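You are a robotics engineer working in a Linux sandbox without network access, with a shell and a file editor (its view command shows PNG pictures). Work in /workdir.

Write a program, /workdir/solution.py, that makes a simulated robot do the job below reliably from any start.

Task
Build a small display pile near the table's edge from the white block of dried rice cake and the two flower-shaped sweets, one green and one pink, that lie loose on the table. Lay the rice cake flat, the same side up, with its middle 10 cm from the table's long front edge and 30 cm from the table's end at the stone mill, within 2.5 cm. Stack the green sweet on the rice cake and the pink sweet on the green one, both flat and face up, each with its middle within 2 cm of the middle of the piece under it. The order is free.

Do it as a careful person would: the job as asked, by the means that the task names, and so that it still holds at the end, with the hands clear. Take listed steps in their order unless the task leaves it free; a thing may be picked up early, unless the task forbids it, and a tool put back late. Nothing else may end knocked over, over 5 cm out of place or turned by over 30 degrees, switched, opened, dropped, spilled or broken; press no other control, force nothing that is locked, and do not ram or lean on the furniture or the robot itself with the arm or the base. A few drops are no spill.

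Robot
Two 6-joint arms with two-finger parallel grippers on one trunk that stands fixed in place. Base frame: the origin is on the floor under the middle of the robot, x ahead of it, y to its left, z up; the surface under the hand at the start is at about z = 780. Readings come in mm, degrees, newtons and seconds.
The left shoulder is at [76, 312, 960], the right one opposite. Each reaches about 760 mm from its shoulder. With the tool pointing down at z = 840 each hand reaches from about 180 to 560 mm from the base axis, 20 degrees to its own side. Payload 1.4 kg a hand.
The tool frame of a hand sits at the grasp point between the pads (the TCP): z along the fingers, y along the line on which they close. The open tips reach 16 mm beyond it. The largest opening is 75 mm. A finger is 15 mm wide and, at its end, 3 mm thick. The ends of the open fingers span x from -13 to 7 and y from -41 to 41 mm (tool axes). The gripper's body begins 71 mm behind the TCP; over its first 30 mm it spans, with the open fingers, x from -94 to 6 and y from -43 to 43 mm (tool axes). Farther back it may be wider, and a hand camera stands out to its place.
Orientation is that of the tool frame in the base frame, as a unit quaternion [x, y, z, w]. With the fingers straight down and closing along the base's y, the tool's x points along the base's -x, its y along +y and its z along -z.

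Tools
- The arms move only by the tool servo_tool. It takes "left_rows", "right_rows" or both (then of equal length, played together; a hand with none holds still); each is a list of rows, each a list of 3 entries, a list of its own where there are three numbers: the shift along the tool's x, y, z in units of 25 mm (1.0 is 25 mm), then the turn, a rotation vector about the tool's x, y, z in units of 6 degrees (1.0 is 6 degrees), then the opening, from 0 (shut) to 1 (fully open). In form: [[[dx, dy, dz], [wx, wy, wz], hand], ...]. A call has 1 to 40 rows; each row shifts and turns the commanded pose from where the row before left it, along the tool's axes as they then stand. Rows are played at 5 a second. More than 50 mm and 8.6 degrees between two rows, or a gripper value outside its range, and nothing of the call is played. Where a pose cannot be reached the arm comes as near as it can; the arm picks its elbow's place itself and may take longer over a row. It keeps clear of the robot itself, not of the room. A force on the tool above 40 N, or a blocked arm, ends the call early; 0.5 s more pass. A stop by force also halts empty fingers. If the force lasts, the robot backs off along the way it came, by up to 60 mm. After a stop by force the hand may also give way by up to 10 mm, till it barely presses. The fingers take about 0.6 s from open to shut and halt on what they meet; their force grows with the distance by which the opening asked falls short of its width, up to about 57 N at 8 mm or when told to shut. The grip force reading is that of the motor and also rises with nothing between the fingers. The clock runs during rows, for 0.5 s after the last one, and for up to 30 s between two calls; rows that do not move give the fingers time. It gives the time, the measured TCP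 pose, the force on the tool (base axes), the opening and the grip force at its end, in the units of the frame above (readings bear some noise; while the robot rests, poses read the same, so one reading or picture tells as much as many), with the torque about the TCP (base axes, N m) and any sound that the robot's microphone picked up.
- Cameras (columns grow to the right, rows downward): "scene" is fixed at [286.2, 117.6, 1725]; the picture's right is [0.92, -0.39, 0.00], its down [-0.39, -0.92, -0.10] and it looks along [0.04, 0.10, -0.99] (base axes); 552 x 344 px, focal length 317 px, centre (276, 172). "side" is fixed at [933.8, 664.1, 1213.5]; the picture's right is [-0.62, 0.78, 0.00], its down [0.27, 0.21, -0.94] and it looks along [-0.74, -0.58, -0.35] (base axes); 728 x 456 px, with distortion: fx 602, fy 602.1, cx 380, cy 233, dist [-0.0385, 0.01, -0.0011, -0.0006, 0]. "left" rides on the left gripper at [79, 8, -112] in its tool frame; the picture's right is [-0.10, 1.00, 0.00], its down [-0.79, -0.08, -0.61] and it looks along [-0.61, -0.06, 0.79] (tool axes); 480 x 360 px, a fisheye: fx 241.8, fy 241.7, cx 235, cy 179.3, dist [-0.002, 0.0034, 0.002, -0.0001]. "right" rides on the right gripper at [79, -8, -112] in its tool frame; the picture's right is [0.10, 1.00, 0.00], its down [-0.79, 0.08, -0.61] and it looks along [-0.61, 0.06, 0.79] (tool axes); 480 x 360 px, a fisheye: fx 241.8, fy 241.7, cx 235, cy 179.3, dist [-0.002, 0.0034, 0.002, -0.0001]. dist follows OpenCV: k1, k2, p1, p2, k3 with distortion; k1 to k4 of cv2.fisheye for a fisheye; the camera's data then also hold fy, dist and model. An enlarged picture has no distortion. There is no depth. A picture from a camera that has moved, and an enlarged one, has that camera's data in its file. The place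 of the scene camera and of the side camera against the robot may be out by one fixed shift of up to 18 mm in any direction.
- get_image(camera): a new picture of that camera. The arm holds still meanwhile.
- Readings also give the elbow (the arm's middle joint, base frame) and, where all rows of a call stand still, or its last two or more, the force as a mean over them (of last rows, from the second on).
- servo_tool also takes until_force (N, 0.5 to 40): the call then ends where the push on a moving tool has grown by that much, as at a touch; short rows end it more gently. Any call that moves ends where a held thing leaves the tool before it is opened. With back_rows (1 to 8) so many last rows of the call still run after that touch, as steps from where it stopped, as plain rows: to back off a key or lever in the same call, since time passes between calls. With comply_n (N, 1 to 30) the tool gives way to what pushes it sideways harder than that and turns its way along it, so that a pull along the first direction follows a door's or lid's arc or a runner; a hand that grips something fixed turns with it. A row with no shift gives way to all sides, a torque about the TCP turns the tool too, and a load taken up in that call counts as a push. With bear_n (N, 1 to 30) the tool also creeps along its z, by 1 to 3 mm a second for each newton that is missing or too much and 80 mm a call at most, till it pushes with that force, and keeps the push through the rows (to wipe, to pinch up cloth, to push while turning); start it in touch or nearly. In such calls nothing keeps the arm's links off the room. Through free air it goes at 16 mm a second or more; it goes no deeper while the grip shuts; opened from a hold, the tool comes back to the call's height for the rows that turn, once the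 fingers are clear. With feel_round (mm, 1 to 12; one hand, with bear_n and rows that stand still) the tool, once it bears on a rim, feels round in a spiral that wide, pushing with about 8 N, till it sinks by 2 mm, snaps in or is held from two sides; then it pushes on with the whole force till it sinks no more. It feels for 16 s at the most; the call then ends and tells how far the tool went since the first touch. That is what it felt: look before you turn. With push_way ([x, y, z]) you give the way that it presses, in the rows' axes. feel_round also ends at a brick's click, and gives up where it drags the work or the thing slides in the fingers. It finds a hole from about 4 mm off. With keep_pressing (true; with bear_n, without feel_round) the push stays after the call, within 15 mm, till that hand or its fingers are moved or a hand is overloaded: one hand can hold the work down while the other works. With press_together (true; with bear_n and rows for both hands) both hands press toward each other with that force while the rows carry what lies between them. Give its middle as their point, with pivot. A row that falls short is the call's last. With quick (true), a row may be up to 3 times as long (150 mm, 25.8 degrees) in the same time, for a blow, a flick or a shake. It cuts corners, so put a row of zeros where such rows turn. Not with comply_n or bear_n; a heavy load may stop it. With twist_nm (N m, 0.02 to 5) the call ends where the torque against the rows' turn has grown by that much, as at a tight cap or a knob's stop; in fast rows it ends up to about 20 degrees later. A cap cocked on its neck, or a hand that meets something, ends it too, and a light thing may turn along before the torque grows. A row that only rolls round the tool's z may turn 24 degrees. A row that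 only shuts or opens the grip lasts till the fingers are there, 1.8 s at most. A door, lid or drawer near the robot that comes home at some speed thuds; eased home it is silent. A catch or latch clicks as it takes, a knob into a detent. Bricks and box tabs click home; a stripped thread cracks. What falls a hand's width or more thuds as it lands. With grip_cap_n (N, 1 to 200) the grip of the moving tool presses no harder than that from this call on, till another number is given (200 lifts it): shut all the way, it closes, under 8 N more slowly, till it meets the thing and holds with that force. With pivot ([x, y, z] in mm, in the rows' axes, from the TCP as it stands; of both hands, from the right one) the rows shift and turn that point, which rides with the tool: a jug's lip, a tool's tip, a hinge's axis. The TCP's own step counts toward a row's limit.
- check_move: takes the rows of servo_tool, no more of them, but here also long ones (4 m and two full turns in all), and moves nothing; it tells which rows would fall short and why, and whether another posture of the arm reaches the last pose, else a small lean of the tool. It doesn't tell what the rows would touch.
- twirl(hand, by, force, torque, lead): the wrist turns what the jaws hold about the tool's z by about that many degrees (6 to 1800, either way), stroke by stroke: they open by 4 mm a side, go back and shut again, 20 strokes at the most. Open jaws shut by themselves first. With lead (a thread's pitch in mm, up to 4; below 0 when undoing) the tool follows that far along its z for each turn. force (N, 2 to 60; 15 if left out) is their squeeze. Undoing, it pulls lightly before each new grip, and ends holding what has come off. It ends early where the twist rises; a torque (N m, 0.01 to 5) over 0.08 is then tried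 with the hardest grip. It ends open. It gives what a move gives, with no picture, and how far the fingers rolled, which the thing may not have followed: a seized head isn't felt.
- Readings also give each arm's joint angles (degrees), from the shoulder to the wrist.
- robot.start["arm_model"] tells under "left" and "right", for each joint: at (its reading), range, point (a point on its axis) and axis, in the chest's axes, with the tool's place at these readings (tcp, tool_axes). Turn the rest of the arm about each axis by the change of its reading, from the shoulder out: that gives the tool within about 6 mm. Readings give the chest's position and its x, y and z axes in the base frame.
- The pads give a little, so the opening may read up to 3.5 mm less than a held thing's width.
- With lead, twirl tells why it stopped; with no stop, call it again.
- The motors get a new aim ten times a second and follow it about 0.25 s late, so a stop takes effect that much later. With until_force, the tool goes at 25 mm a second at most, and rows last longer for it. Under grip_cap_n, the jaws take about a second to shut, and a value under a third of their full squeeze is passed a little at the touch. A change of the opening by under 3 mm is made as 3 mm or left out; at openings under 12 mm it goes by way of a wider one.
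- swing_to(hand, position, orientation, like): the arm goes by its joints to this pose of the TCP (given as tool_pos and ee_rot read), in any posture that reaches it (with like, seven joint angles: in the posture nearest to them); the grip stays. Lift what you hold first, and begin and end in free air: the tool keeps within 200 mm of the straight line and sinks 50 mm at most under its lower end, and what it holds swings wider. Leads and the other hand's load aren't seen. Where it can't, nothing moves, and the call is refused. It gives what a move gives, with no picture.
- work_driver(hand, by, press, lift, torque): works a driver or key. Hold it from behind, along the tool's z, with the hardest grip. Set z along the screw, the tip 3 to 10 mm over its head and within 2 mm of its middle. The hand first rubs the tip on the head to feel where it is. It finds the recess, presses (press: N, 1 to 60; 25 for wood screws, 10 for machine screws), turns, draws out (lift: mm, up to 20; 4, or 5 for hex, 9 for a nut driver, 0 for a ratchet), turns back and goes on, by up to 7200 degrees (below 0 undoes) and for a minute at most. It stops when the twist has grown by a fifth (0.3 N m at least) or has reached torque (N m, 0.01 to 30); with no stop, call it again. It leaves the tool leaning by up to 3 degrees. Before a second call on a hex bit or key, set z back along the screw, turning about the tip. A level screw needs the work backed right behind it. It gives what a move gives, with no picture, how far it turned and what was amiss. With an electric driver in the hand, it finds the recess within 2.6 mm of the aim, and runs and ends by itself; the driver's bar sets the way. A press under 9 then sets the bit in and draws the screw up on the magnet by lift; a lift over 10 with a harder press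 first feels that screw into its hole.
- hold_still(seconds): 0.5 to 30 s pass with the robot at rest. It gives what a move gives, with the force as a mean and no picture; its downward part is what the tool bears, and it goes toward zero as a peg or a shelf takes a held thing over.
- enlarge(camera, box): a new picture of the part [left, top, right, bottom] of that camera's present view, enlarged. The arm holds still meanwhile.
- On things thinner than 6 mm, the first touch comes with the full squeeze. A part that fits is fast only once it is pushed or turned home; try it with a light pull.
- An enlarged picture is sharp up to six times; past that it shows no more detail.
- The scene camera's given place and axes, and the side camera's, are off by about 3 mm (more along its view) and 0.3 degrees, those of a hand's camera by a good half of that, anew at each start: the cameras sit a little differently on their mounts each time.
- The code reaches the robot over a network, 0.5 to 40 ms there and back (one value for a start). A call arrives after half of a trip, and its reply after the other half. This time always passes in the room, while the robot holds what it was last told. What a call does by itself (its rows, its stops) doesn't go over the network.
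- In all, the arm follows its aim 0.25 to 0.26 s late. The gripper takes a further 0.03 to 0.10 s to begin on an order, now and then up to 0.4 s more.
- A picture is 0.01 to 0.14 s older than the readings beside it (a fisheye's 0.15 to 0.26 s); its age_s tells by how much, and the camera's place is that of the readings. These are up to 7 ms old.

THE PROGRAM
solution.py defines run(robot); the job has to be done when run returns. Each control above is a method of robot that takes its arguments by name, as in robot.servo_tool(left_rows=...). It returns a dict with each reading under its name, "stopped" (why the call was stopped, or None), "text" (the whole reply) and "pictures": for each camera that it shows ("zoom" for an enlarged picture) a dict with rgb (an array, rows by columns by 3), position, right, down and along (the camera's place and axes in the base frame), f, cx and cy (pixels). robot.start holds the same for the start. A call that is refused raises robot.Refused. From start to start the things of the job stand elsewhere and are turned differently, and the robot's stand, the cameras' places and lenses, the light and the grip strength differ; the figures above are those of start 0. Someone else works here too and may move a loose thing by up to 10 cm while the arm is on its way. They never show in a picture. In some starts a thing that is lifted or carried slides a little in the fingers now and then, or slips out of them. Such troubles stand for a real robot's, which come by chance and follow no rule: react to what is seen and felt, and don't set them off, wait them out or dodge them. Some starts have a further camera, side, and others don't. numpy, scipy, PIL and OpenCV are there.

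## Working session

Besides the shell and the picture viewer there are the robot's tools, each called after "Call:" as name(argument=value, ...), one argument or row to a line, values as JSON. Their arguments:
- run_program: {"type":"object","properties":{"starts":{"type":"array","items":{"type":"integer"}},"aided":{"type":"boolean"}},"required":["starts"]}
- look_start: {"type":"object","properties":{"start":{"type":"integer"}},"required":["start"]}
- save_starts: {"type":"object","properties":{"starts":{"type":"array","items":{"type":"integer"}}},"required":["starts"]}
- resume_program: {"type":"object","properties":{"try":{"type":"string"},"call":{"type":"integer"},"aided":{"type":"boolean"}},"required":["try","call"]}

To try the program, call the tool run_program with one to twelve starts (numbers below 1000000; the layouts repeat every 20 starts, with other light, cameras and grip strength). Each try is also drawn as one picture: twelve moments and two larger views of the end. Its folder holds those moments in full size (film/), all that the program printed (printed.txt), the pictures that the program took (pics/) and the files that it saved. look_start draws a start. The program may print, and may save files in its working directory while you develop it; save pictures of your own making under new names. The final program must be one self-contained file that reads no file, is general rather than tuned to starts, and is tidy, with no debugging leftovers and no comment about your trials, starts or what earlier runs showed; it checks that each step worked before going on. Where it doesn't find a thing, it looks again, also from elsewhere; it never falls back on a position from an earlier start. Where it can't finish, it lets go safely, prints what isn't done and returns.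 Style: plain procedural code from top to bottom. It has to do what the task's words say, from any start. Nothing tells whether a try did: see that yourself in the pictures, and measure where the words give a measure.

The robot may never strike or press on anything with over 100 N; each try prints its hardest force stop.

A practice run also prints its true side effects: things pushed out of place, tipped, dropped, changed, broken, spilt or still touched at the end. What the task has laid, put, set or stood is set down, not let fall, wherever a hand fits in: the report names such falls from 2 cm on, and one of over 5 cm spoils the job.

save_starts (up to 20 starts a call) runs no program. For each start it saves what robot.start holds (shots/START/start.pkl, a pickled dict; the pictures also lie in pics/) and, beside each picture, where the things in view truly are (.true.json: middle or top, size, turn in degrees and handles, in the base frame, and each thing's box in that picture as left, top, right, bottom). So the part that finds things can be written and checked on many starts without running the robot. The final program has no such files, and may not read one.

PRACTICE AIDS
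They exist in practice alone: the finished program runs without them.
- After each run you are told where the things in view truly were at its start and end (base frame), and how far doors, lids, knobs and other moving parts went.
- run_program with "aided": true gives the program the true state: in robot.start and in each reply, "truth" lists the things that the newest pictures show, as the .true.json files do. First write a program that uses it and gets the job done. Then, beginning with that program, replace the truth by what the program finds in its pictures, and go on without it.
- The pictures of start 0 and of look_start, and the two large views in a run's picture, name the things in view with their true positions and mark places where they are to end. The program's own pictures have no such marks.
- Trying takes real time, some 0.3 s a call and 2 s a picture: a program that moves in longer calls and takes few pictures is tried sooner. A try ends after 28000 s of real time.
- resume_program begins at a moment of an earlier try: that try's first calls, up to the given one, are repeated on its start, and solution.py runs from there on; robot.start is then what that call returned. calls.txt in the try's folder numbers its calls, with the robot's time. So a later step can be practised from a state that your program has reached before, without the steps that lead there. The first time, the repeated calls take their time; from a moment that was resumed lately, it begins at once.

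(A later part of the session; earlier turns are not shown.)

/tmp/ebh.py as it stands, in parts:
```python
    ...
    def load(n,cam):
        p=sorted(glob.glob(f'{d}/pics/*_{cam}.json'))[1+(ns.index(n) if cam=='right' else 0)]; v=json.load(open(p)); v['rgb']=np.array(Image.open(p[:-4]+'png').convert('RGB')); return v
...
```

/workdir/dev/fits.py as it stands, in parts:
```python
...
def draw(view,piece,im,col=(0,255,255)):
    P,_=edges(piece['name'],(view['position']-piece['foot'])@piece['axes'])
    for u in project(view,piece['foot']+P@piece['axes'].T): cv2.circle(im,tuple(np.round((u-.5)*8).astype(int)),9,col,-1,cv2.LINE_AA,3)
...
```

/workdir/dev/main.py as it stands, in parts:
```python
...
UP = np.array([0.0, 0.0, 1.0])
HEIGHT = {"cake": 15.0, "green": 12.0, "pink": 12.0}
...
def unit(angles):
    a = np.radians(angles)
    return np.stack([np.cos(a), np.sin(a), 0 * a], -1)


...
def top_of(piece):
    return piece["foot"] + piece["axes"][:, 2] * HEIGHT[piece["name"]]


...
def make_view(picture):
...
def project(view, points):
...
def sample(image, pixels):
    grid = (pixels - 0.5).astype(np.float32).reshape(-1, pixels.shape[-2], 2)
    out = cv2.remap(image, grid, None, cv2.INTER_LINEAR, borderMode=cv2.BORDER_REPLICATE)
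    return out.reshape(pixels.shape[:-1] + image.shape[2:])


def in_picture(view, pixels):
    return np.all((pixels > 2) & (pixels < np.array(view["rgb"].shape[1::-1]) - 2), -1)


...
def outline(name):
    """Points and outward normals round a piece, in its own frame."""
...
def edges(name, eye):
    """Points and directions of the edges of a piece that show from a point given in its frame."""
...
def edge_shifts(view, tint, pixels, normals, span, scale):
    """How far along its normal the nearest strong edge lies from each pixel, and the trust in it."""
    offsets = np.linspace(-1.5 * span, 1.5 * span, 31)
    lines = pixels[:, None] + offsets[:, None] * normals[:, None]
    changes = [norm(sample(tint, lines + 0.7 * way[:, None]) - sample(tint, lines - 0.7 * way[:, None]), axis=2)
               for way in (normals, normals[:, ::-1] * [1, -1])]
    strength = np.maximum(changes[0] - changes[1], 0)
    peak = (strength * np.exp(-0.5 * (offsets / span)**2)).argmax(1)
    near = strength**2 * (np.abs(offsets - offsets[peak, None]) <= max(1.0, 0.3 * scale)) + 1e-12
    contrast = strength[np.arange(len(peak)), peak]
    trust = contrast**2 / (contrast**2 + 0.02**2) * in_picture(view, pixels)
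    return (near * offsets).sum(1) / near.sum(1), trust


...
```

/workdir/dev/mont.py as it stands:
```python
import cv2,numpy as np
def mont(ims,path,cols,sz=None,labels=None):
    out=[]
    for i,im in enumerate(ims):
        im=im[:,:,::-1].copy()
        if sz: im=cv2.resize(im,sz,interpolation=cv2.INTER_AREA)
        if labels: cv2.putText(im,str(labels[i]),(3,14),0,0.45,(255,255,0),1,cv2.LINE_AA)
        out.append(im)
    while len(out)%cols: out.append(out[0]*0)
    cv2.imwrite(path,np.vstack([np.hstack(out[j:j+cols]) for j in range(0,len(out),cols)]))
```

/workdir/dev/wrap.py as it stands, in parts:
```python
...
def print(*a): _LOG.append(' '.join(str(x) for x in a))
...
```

View /workdir/pics/b.png

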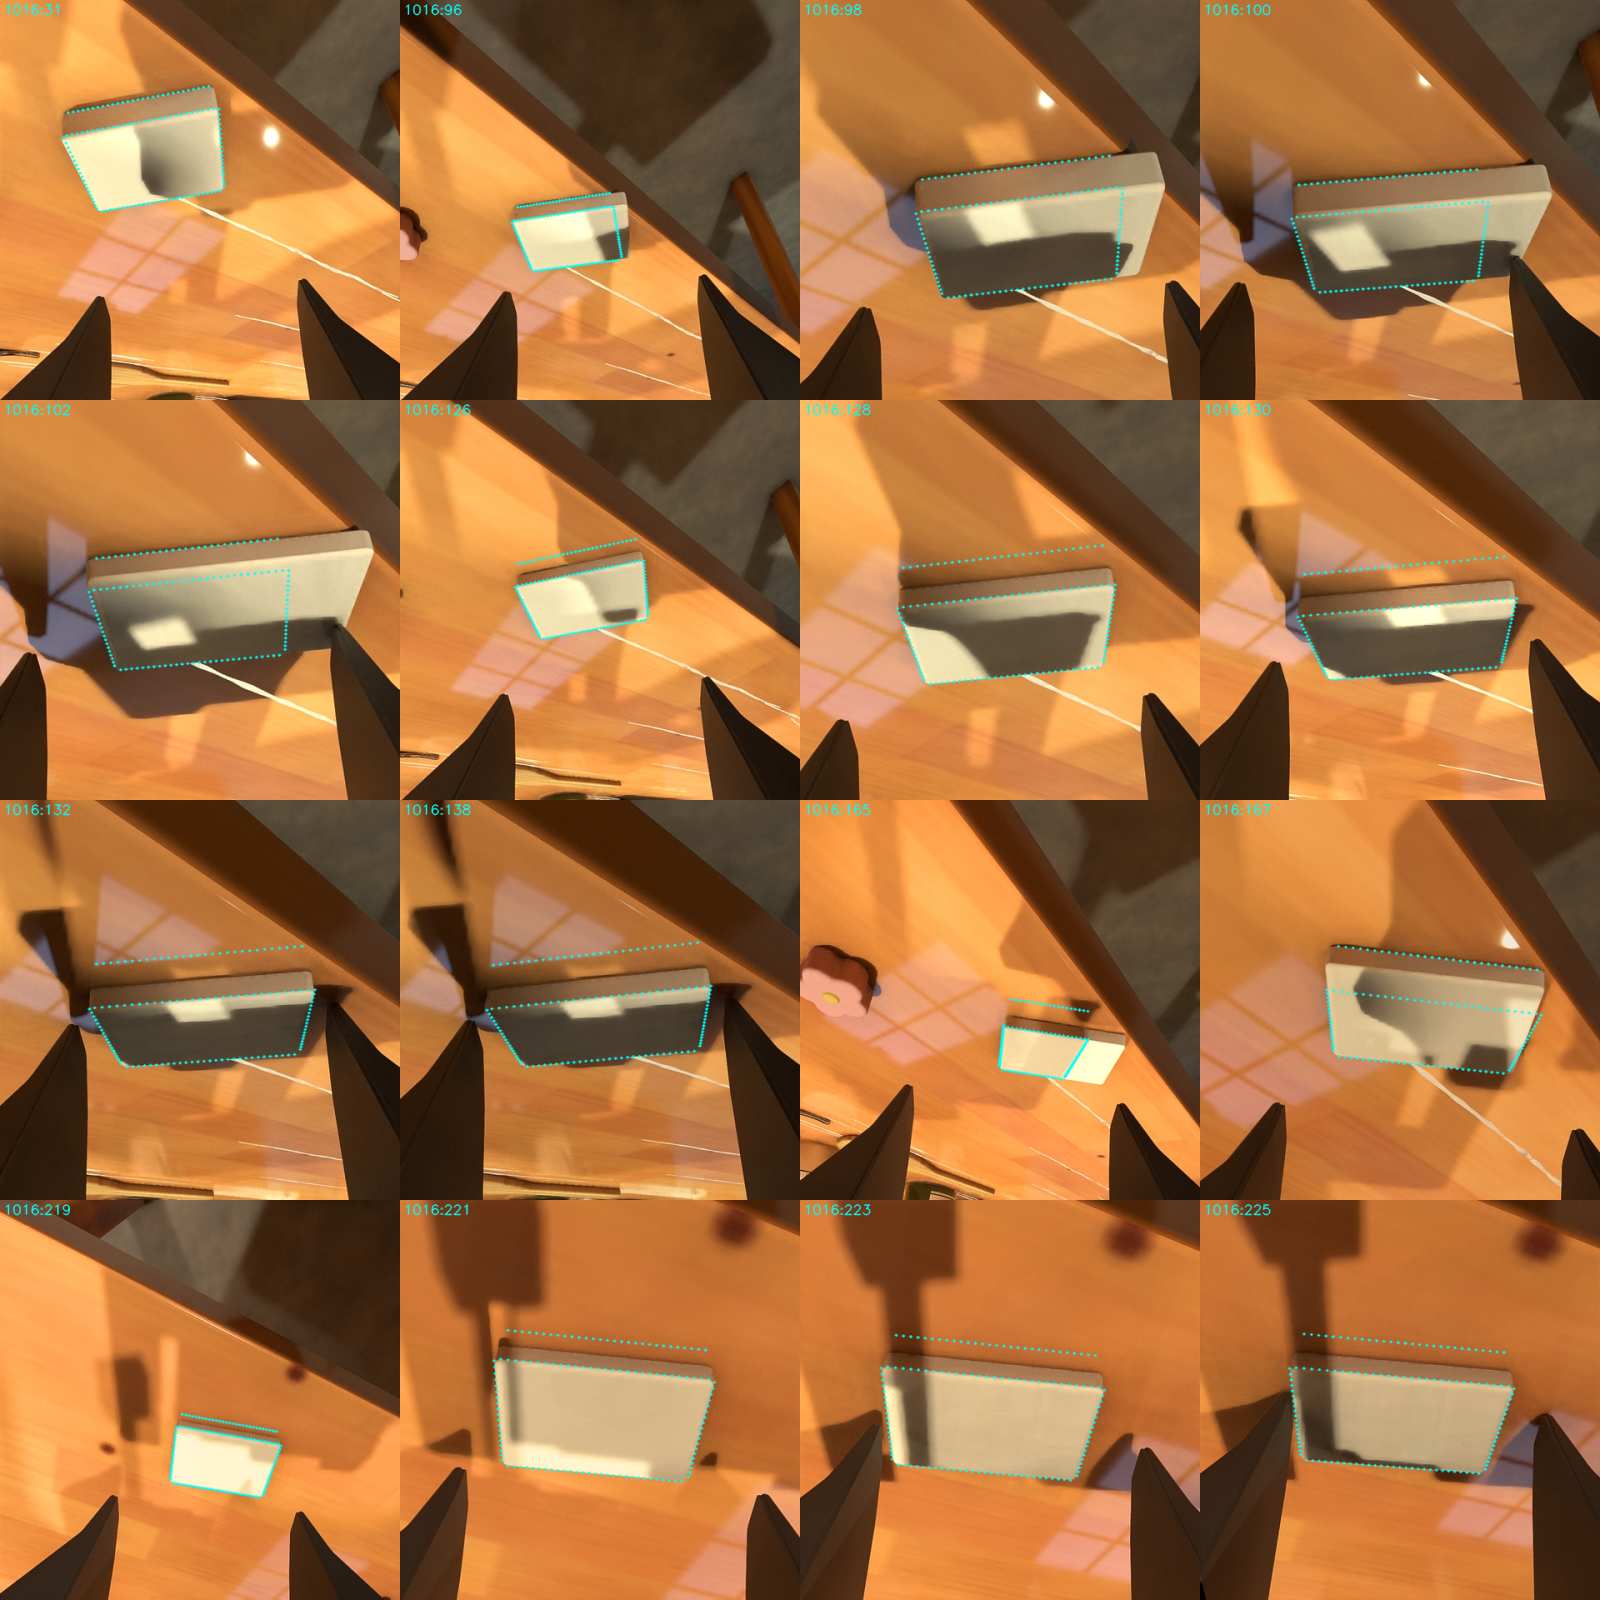

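View /workdir/pics/a.png

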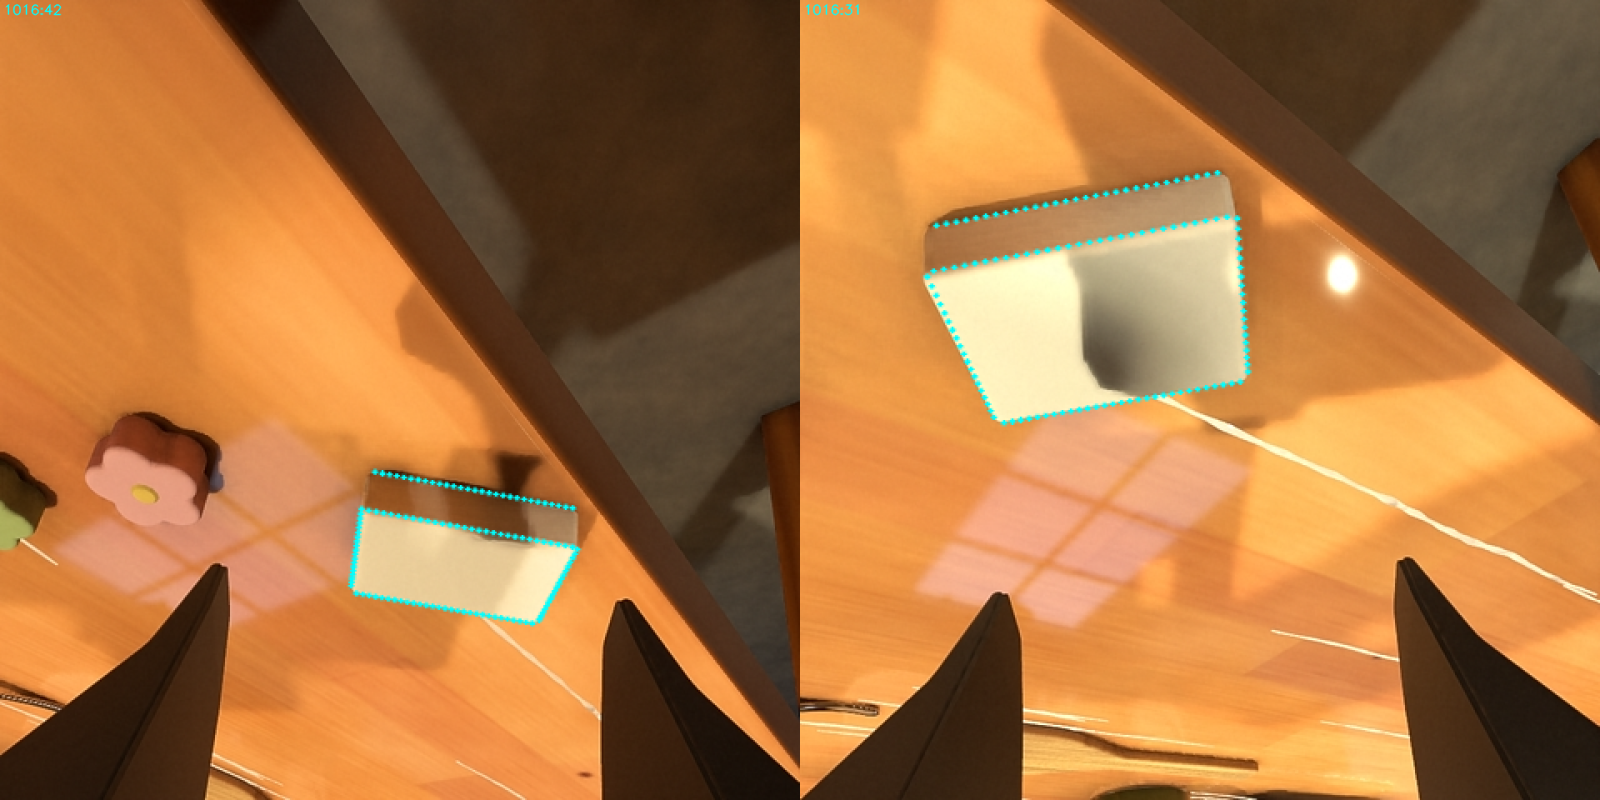

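```bash
cd /workdir && cat dev/fits.py; ls runs | cut -d_ -f1 | sort | uniq -c | tail -15; ls runs/*/fits.pkl | wc -l; du -sh runs; nproc; free -g | head -2; cat dev/ed.py; cat dev/build.sh
```

```text
import sys;sys.path.insert(0,'/workdir/dev')
from mont import *
from main import *
import pickle
def draw(view,piece,im,col=(0,255,255)):
    P,_=edges(piece['name'],(view['position']-piece['foot'])@piece['axes'])
    for u in project(view,piece['foot']+P@piece['axes'].T): cv2.circle(im,tuple(np.round((u-.5)*8).astype(int)),9,col,-1,cv2.LINE_AA,3)
if __name__=='__main__':
    F=pickle.load(open(f'/workdir/runs/{sys.argv[1]}/fits.pkl','rb'))
    want=[int(x) for x in sys.argv[2].split(',')]
    ims=[]
    for n in want:
        E=[e for e in F if e['view']['n']==n]
        im=E[0]['view']['rgb'].copy()
        for e in E:
            if e['out']: draw(e['view'],e['out'],im,(0,255,255) if e['fn']=='find_in' else (0,0,255))
        ims.append(im)
    sz=int(sys.argv[3]) if len(sys.argv)>3 else 400
    mont(ims,'/workdir/pics/a.png',min(len(ims),1600//sz),(sz,sz),want)
      1 022
      6 023
      4 024
      6 025
      6 026
     12 027
      6 028
      6 029
     12 030
     10 031
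     12 032
     12 033
     12 034
     12 035
      6 036
207
15G	runs
2
               total        used        free      shared  buff/cache   available
Mem:               3           0           3           0           0           3
import re
P='/workdir/dev/main.py'
s=open(P).read()
def rep(a,b,n=1):
    global s
    assert s.count(a)==n,(a,s.count(a))
    s=s.replace(a,b); open(P,'w').write(s)
def func(name,new):
    global s
    m=re.search(r'^def '+name+r'\(.*?(?=^\n\n(?:def |# )|\Z)',s,re.S|re.M)
    assert m,name
    s=s[:m.start()]+new.strip('\n')+'\n'+s[m.end():]; open(P,'w').write(s)
#!/bin/bash
cd /workdir; cat dev/main.py $1 dev/wrap.py > solution.py; python -m py_compile solution.py && wc -l dev/main.py
```

```bash
cd /workdir && mkdir -p cakeset && cat > dev/mkcake.py <<'E'
import pickle,glob,os,numpy as np
tot=0
for f in sorted(glob.glob('/workdir/runs/0*/fits.pkl')):
    run=f.split('/')[-2]
    if int(run[:3])<24: continue
    try: F=pickle.load(open(f,'rb'))
    except Exception as e: print(run,e); continue
    keep=[e for e in F if e['fn']=='find_in' and e['args'][0]=='cake' and e['view']['position'][2]<1150]
    if run=='036_start1016': keep=[e for e in keep if e['view']['n']<=102]
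    pickle.dump(keep,open(f'/workdir/cakeset/{run}.pkl','wb')); tot+=len(keep)
print(tot, keep[0]['view']['rgb'].shape, keep[0]['args'])
E
python dev/mkcake.py; du -sh cakeset
cat > dev/leak.py <<'E'
import sys;sys.path.insert(0,'/workdir/dev')
from fits import *
import glob
def leak(view,fit,out=2.0):
    name,foot,axes=fit['name'],fit['foot'],fit['axes']
    points,normals=outline(name)
    sight=(view['position']-foot)@axes-points
    facing=np.degrees(np.arctan2(np.sum(normals*sight,1),sight[:,2]))
    face=sample(view['tint'],project(view,foot+(points*0.9+UP*HEIGHT[name])@axes.T))
    col=np.median(face,0)
    ring=points+normals*out+UP*HEIGHT[name]*(facing<0)[:,None]
    px=project(view,foot+ring@axes.T)
    t=sample(view['tint'],px)
    like=(norm(t[:,:2]-col[:2],axis=1)<0.13)&in_picture(view,px)
    return like.mean()
if __name__=='__main__':
    R=[]
    for f in sorted(glob.glob('/workdir/cakeset/*.pkl')):
        for e in pickle.load(open(f,'rb')):
            if e['out']:
                v=make_view(e['view'])
                R.append((leak(v,e['out']),e['out']['support'],f.split('/')[-1][:-4],v['n'],norm(v['position']-e['out']['foot']),e['args'][2]))
    pickle.dump(R,open('/workdir/dev/leak.pkl','wb'))
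    L=np.array([r[0] for r in R]); print(len(L),np.histogram(L,[0,.01,.03,.06,.1,.15,.2,.3,1])[0])
    for r in sorted(R,reverse=True)[:70]: print('%.2f s%.2f %s %d dist%.0f reach%d'%r)
E
python dev/leak.py
```

```text
2108 (480, 480, 3) ('cake', array([479.91585719, 117.32429408, 780.01212303]), 55, array([-1.34359034e-03, -9.28593109e-04,  9.99998666e-01]), 4.0)
1.4G	cakeset
2035 [1237  402   86   91   82  114   16    7]
0.56 s0.52 027_start708 281 dist509 reach25
0.54 s0.56 026_start256 70 dist249 reach55
0.33 s0.90 029_start730 262 dist219 reach55
0.33 s0.90 029_start730 200 dist218 reach55
0.33 s0.89 029_start730 231 dist219 reach55
0.31 s0.66 029_start731 17 dist159 reach14
0.31 s0.65 033_start1017 34 dist163 reach14
0.28 s0.81 029_start730 169 dist219 reach55
0.26 s0.64 027_start708 369 dist214 reach14
0.26 s0.59 030_start717 53 dist164 reach14
0.25 s0.66 025_start106 208 dist179 reach14
0.24 s0.51 027_start708 296 dist480 reach25
0.23 s0.76 024_start101 78 dist153 reach14
0.22 s0.88 029_start730 119 dist224 reach55
0.22 s0.88 029_start730 92 dist219 reach55
0.22 s0.86 029_start730 146 dist219 reach55
0.22 s0.77 024_start101 82 dist154 reach14
0.22 s0.77 024_start65 83 dist190 reach14
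0.22 s0.77 036_start1016 98 dist196 reach14
0.22 s0.74 025_start106 91 dist211 reach14
0.22 s0.67 033_start1017 53 dist164 reach14
0.22 s0.56 036_start1016 102 dist201 reach14
0.21 s0.77 024_start101 80 dist153 reach14
0.20 s0.82 029_start730 268 dist159 reach14
0.20 s0.81 027_start708 91 dist266 reach55
0.20 s0.81 025_start106 165 dist245 reach55
0.20 s0.81 026_start16 110 dist251 reach55
0.20 s0.80 025_start106 202 dist239 reach55
0.20 s0.80 025_start106 127 dist239 reach55
0.20 s0.80 025_start106 89 dist250 reach55
0.20 s0.80 027_start708 97 dist167 reach14
0.20 s0.80 027_start708 95 dist167 reach14
0.20 s0.79 027_start708 93 dist169 reach14
0.20 s0.79 027_start708 63 dist272 reach55
0.20 s0.79 027_start708 101 dist167 reach14
0.20 s0.79 027_start708 99 dist167 reach14
0.20 s0.79 024_start7 88 dist154 reach14
0.20 s0.78 025_start106 167 dist217 reach14
0.20 s0.78 025_start106 129 dist218 reach14
0.20 s0.77 024_start7 33 dist155 reach14
0.20 s0.76 024_start7 61 dist154 reach14
0.20 s0.75 026_start16 112 dist181 reach14
0.20 s0.74 026_start16 75 dist148 reach14
0.20 s0.74 026_start16 73 dist148 reach14
0.20 s0.73 024_start65 91 dist158 reach14
0.20 s0.73 024_start65 146 dist158 reach14
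0.20 s0.73 025_start106 204 dist218 reach14
0.20 s0.73 026_start16 144 dist148 reach14
0.20 s0.73 026_start16 150 dist147 reach14
0.20 s0.73 024_start65 93 dist158 reach14
0.20 s0.73 026_start16 96 dist148 reach14
0.20 s0.73 026_start16 100 dist147 reach14
0.20 s0.72 024_start65 148 dist158 reach14
0.20 s0.72 024_start65 89 dist158 reach14
0.20 s0.72 024_start65 87 dist158 reach14
0.20 s0.72 026_start16 148 dist148 reach14
0.20 s0.72 026_start16 192 dist146 reach14
0.20 s0.72 026_start16 102 dist147 reach14
0.20 s0.71 026_start16 205 dist146 reach14
0.20 s0.71 026_start16 166 dist146 reach14
0.20 s0.71 024_start65 85 dist163 reach14
0.20 s0.71 024_start65 120 dist160 reach14
0.20 s0.71 026_start16 164 dist147 reach14
0.20 s0.71 024_start65 144 dist159 reach14
0.20 s0.71 026_start16 170 dist147 reach14
0.20 s0.70 024_start65 140 dist160 reach14
0.20 s0.70 026_start16 201 dist146 reach14
0.20 s0.70 024_start65 116 dist160 reach14
0.20 s0.70 026_start16 71 dist148 reach14
0.20 s0.70 026_start16 98 dist148 reach14
```

```bash
cd /workdir && cat > dev/showc.py <<'E'
import sys;sys.path.insert(0,'/workdir/dev')
from fits import *
def show(items,sz=266,path='/workdir/pics/a.png'):
    ims=[];lab=[];cache={}
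    for run,n,text,*alt in items:
        if run not in cache: cache={run:pickle.load(open(f'/workdir/cakeset/{run}.pkl','rb'))}
        e=[e for e in cache[run] if e['view']['n']==n][0]
        im=e['view']['rgb'].copy()
        if e['out']: draw(e['view'],e['out'],im,(0,255,255))
        for a in alt:
            if a: draw(e['view'],a,im,(0,0,255))
        p=e['out'] or alt[0]
        c=project(e['view'],top_of(p)); h=int(e['view']['f']*55/norm(e['view']['position']-p['foot']))
        im=cv2.getRectSubPix(im,(2*h,2*h),(float(c[0]),float(c[1])))
        ims.append(im);lab.append(run.replace('_start',':')+':'+str(n)+' '+text)
    mont(ims,path,min(len(ims),1600//sz),(sz,sz),lab)
if __name__=='__main__':
    R=sorted(pickle.load(open('/workdir/dev/leak.pkl','rb')),reverse=True)
    seen={};items=[]
    for r in R:
        if r[4]>300: continue
        seen[r[2]]=seen.get(r[2],0)+1
        if seen[r[2]]<=1 and r[0]>0.07: items.append((r[2],r[3],'%.2f'%r[0]))
    print(len(items)); show(items[:36])
E
python dev/showc.py
```

```text
34
```

View /workdir/pics/a.png

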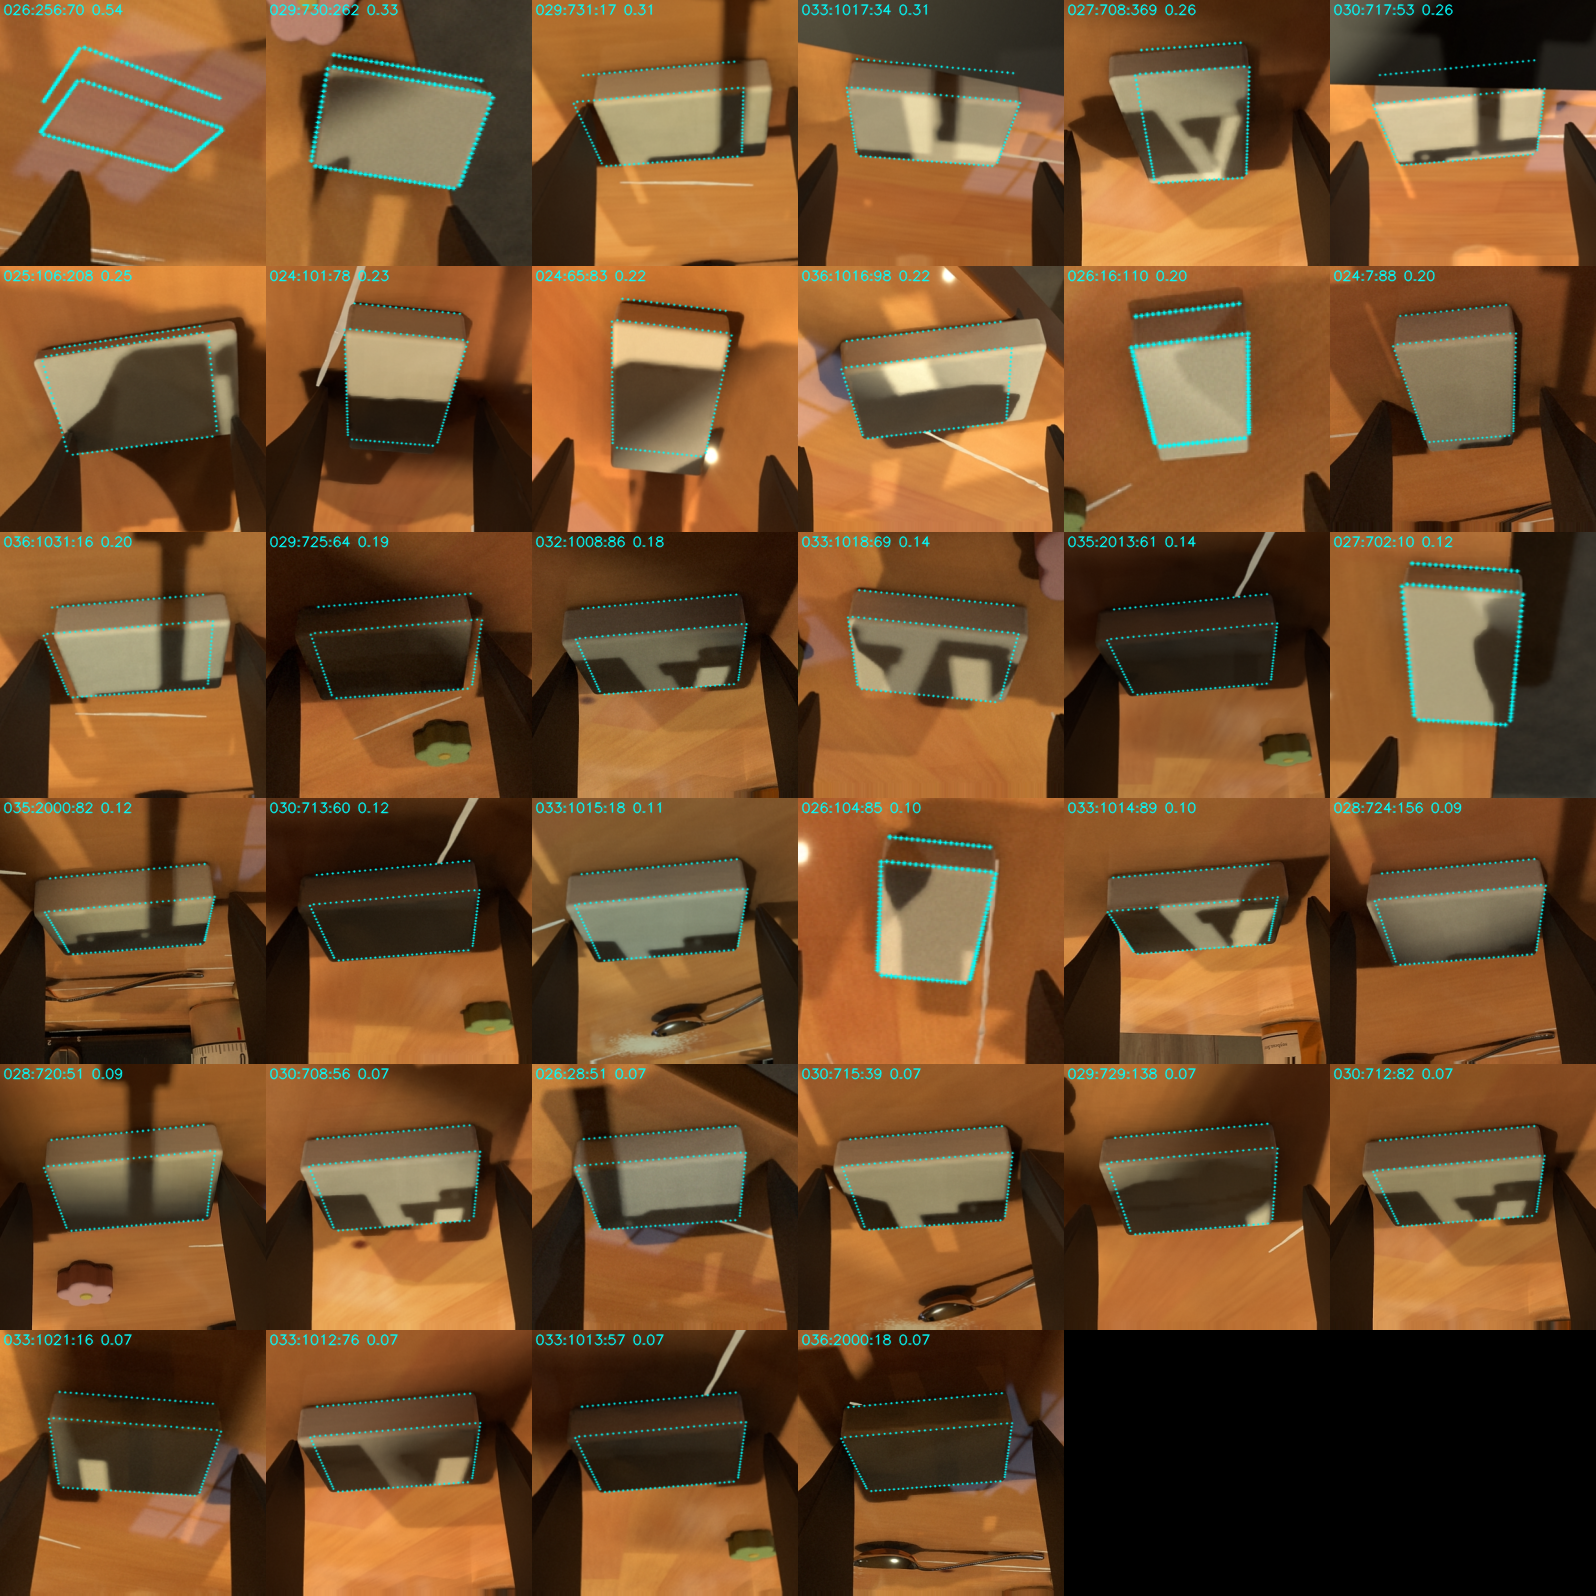

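```bash
cd /workdir && cat > dev/seqc.py <<'E'
import sys;sys.path.insert(0,'/workdir/dev')
from showc import *
items=[]
for spec in sys.argv[1:]:
    run,n=spec.split(':');n=int(n)
    E=[e for e in pickle.load(open(f'/workdir/cakeset/{run}.pkl','rb')) if e['view']['n']<=n and e['out']][-4:]
    items+=[(run,e['view']['n'],'z%.0f'%e['out']['foot'][2]) for e in E]
    for e in E: print(run,e['view']['n'],e['out']['foot'].round(1),np.degrees(e['out']['axes'][:2,2]).round(1),round(e['out']['support'],2),e['args'][2],e['args'][4:])
show(items,400)
E
python dev/seqc.py 032_start1008:86 035_start2013:61 033_start1015:18 036_start1031:16
python - <<'E'
import json,glob,collections
c=collections.Counter()
for f in glob.glob('/workdir/shots/*/pics/000_scene.true.json'):
    J=json.load(open(f)); J=J if isinstance(J,list) else J.get('things',J)
    for t in J:
        if 'cake' in t['name'] and 'rice' in t['name']: c[(t['name'],tuple(t['size']))]+=1
print(c.most_common(10))
E
```

```text
032_start1008 80 [330.6 -54.5 766.1] [0.8 0.4] 0.79 14 (4.0,)
032_start1008 82 [332.3 -58.2 768.3] [0.8 0.4] 0.75 14 (0.3,)
032_start1008 84 [332.6 -59.1 767.9] [0.9 0.4] 0.76 14 (0.3,)
032_start1008 86 [332.7 -59.1 767.7] [0.9 0.3] 0.76 14 (0.3,)
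035_start2013 55 [423.3  19.5 775.7] [1.4 4.2] 0.78 14 (4.0,)
035_start2013 57 [423.9  17.5 775.1] [1.4 4.2] 0.69 14 (0.3,)
035_start2013 59 [426.6  12.4 773.9] [1.3 4.3] 0.72 14 (0.3,)
035_start2013 61 [424.5  12.7 772.7] [1.3 4.3] 0.72 14 (0.3,)
033_start1015 12 [408.2 146.  780.6] [-2.3  2.6] 0.76 14 (4.0,)
033_start1015 14 [410.5 143.5 779.4] [-2.4  2.6] 0.79 14 (0.3,)
033_start1015 16 [411.2 142.7 777.9] [-2.4  2.7] 0.66 14 (0.3,)
033_start1015 18 [412.8 143.1 776.4] [-2.5  2.9] 0.71 14 (0.3,)
036_start1031 10 [318.1 133.  774.7] [0.6 1.5] 0.9 55 (4.0,)
036_start1031 12 [321.5 135.6 774.7] [0.9 1.8] 0.79 14 (4.0,)
036_start1031 14 [323.2 136.1 774.6] [1.  1.8] 0.75 14 (0.3,)
036_start1031 16 [327.2 131.3 772.6] [0.9 1.8] 0.63 14 (0.3,)
[(('dried rice cake', (60.0, 40.0, 15.0)), 141)]
```

View /workdir/pics/a.png

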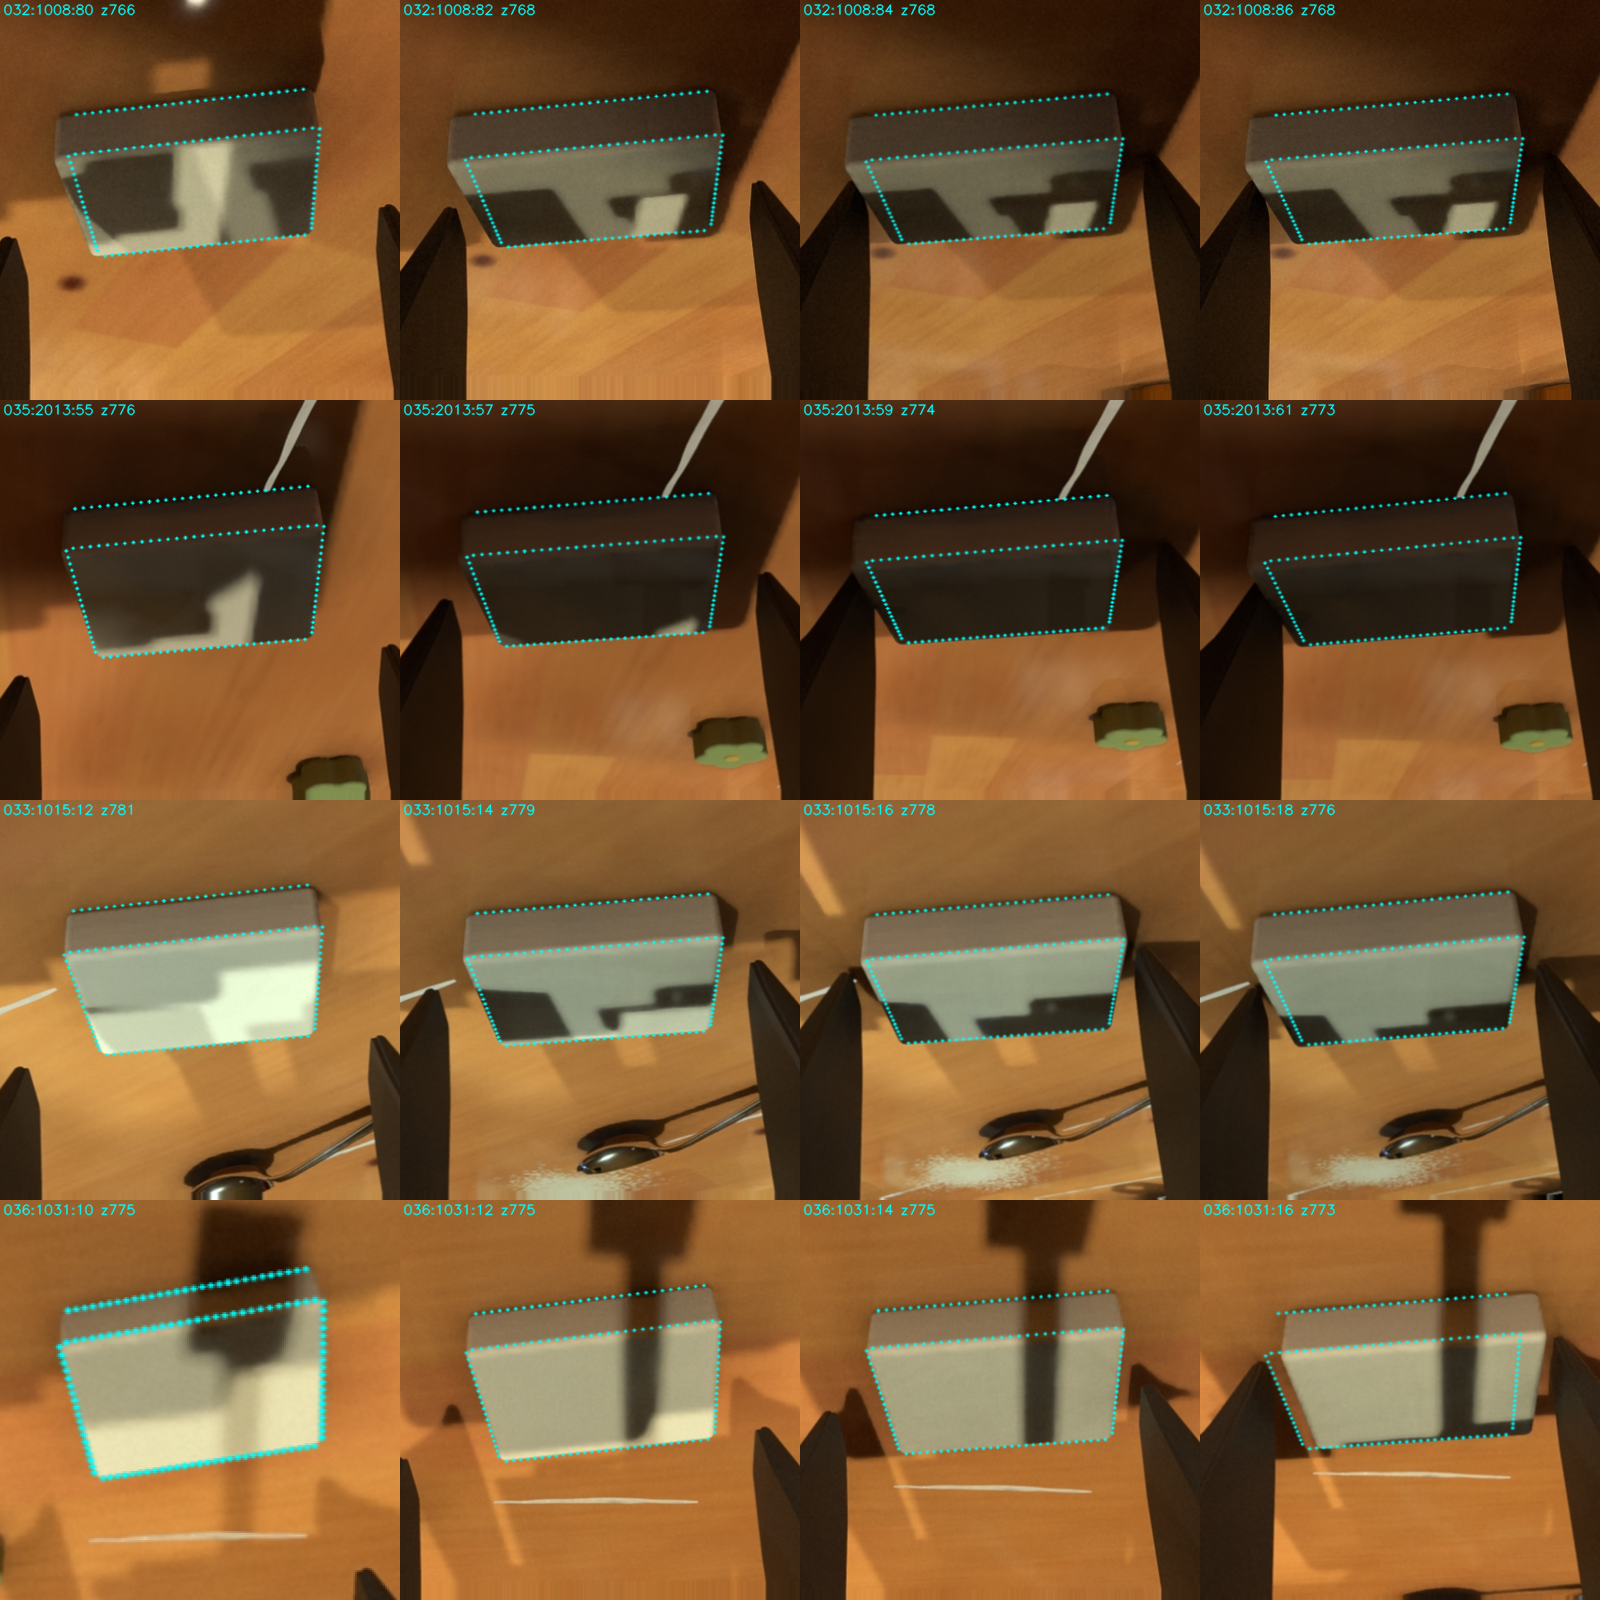

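```bash
cd /workdir && cat > dev/ends.py <<'E'
import sys;sys.path.insert(0,'/workdir/dev')
from fits import *
import glob
def side_resid(view,fit,span=7.0):
    """per rim: offset (mm, outward) of the strongest summed chroma edge"""
    foot,axes=fit['foot'],fit['axes']
    eye=(view['position']-foot)@axes
    P,D=edges('cake',eye); N=np.cross(D,UP)
    top=P[:,2]>7
    sc=view['f']/norm(foot-view['position'])
    tint=cv2.GaussianBlur(view['tint'],(0,0),max(.3,.15*sc))
    out={}
    offs=np.arange(-span,span+.01,.25)
    for s in range(4):
        n=unit(90.*s)
        for t in (True,False):
            m=(N@n>.9)&(top==t)
            if m.sum()<5: continue
            facing=np.mean(np.degrees(np.arctan2((eye-P[m])@n,(eye-P[m])[:,2])))
            px=project(view,foot+P[m]@axes.T)
            al=project(view,foot+(P[m]+.1*D[m])@axes.T)-px
            nn=al[:,::-1]*[1,-1]/norm(al,axis=1,keepdims=True)
            c=project(view,foot+UP@axes.T*7)
            if np.mean(np.sum(nn*(px-c),1))<0 and not (t and facing>0): nn=-nn
            L=px[:,None]+offs[:,None]*sc*nn[:,None]
            d=sample(tint,L+.4*sc*nn[:,None])-sample(tint,L-.4*sc*nn[:,None])
            st=np.median(norm(d[...,:2],axis=2),0)
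            kind=('end' if s%2==0 else 'long')+('_sil' if t and facing<0 else '_top' if t else '_bot')
            out.setdefault(kind,[]).append((offs[st.argmax()],st.max(),facing))
    return out
if __name__=='__main__':
    A={}
    for f in sorted(glob.glob('/workdir/cakeset/03[2-6]*.pkl')):
        for e in pickle.load(open(f,'rb')):
            if e['out'] and norm(e['view']['position']-e['out']['foot'])<260:
                v=make_view(e['view'])
                key='far' if e['args'][2]>20 else 'mid' if e['args'][4]>1 else 'near'
                for k,r in side_resid(v,e['out'],4).items(): A.setdefault((key,k),[]).extend(r)
    for k in sorted(A):
        r=np.array(A[k]); print(k,len(r),'off',np.percentile(r[:,0],[5,25,50,75,95]),'contrast',np.percentile(r[:,1],[5,50]).round(2),'facing',np.percentile(r[:,2],[5,50,95]).round())
E
python dev/ends.py
```

```text
('far', 'end_bot') 31 off [-1.   -0.25  0.    0.    0.  ] contrast [0.09 0.2 ] facing [23. 27. 38.]
('far', 'end_sil') 270 off [-0.5     0.      0.      0.25    0.6375] contrast [0.03 0.26] facing [-47. -13.  -3.]
('far', 'end_top') 36 off [-1.25 -0.25 -0.25  0.    0.  ] contrast [0.05 0.07] facing [ 2. 29. 41.]
('far', 'long_bot') 131 off [-1.   -0.25 -0.25  0.    0.25] contrast [0.13 0.2 ] facing [11. 33. 47.]
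('far', 'long_sil') 156 off [-1.  0.  0.  0.  0.] contrast [0.13 0.27] facing [-56. -43. -18.]
('far', 'long_top') 150 off [-2.3875 -0.25   -0.25    0.      0.    ] contrast [0.05 0.09] facing [ 4. 34. 49.]
('mid', 'end_sil') 164 off [0.   0.   0.   0.25 0.5 ] contrast [0.18 0.37] facing [-19. -13.  -9.]
('mid', 'long_bot') 82 off [-1.   -0.5  -0.25  0.    0.  ] contrast [0.16 0.29] facing [32. 38. 47.]
('mid', 'long_sil') 82 off [-0.2375  0.      0.      0.      0.    ] contrast [0.23 0.39] facing [-58. -49. -44.]
('mid', 'long_top') 82 off [-1.2375 -0.25   -0.25    0.      0.4875] contrast [0.06 0.09] facing [34. 41. 51.]
('near', 'end_bot') 32 off [-0.5  -0.25  0.    0.    0.  ] contrast [0.03 0.28] facing [29. 33. 42.]
('near', 'end_sil') 546 off [-0.25  0.    0.    0.25  3.  ] contrast [0.05 0.26] facing [-48. -18. -11.]
('near', 'end_top') 32 off [-1.475 -0.625 -0.25  -0.25   0.   ] contrast [0.06 0.07] facing [32. 37. 45.]
('near', 'long_bot') 267 off [-1.   -0.25  0.    0.    0.25] contrast [0.16 0.28] facing [33. 42. 55.]
('near', 'long_sil') 296 off [-0.75   -0.25    0.      0.      0.3125] contrast [0.04 0.3 ] facing [-66. -54. -19.]
('near', 'long_top') 282 off [-1.25 -0.5  -0.25  0.    0.75] contrast [0.05 0.08] facing [ 9. 45. 60.]
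```

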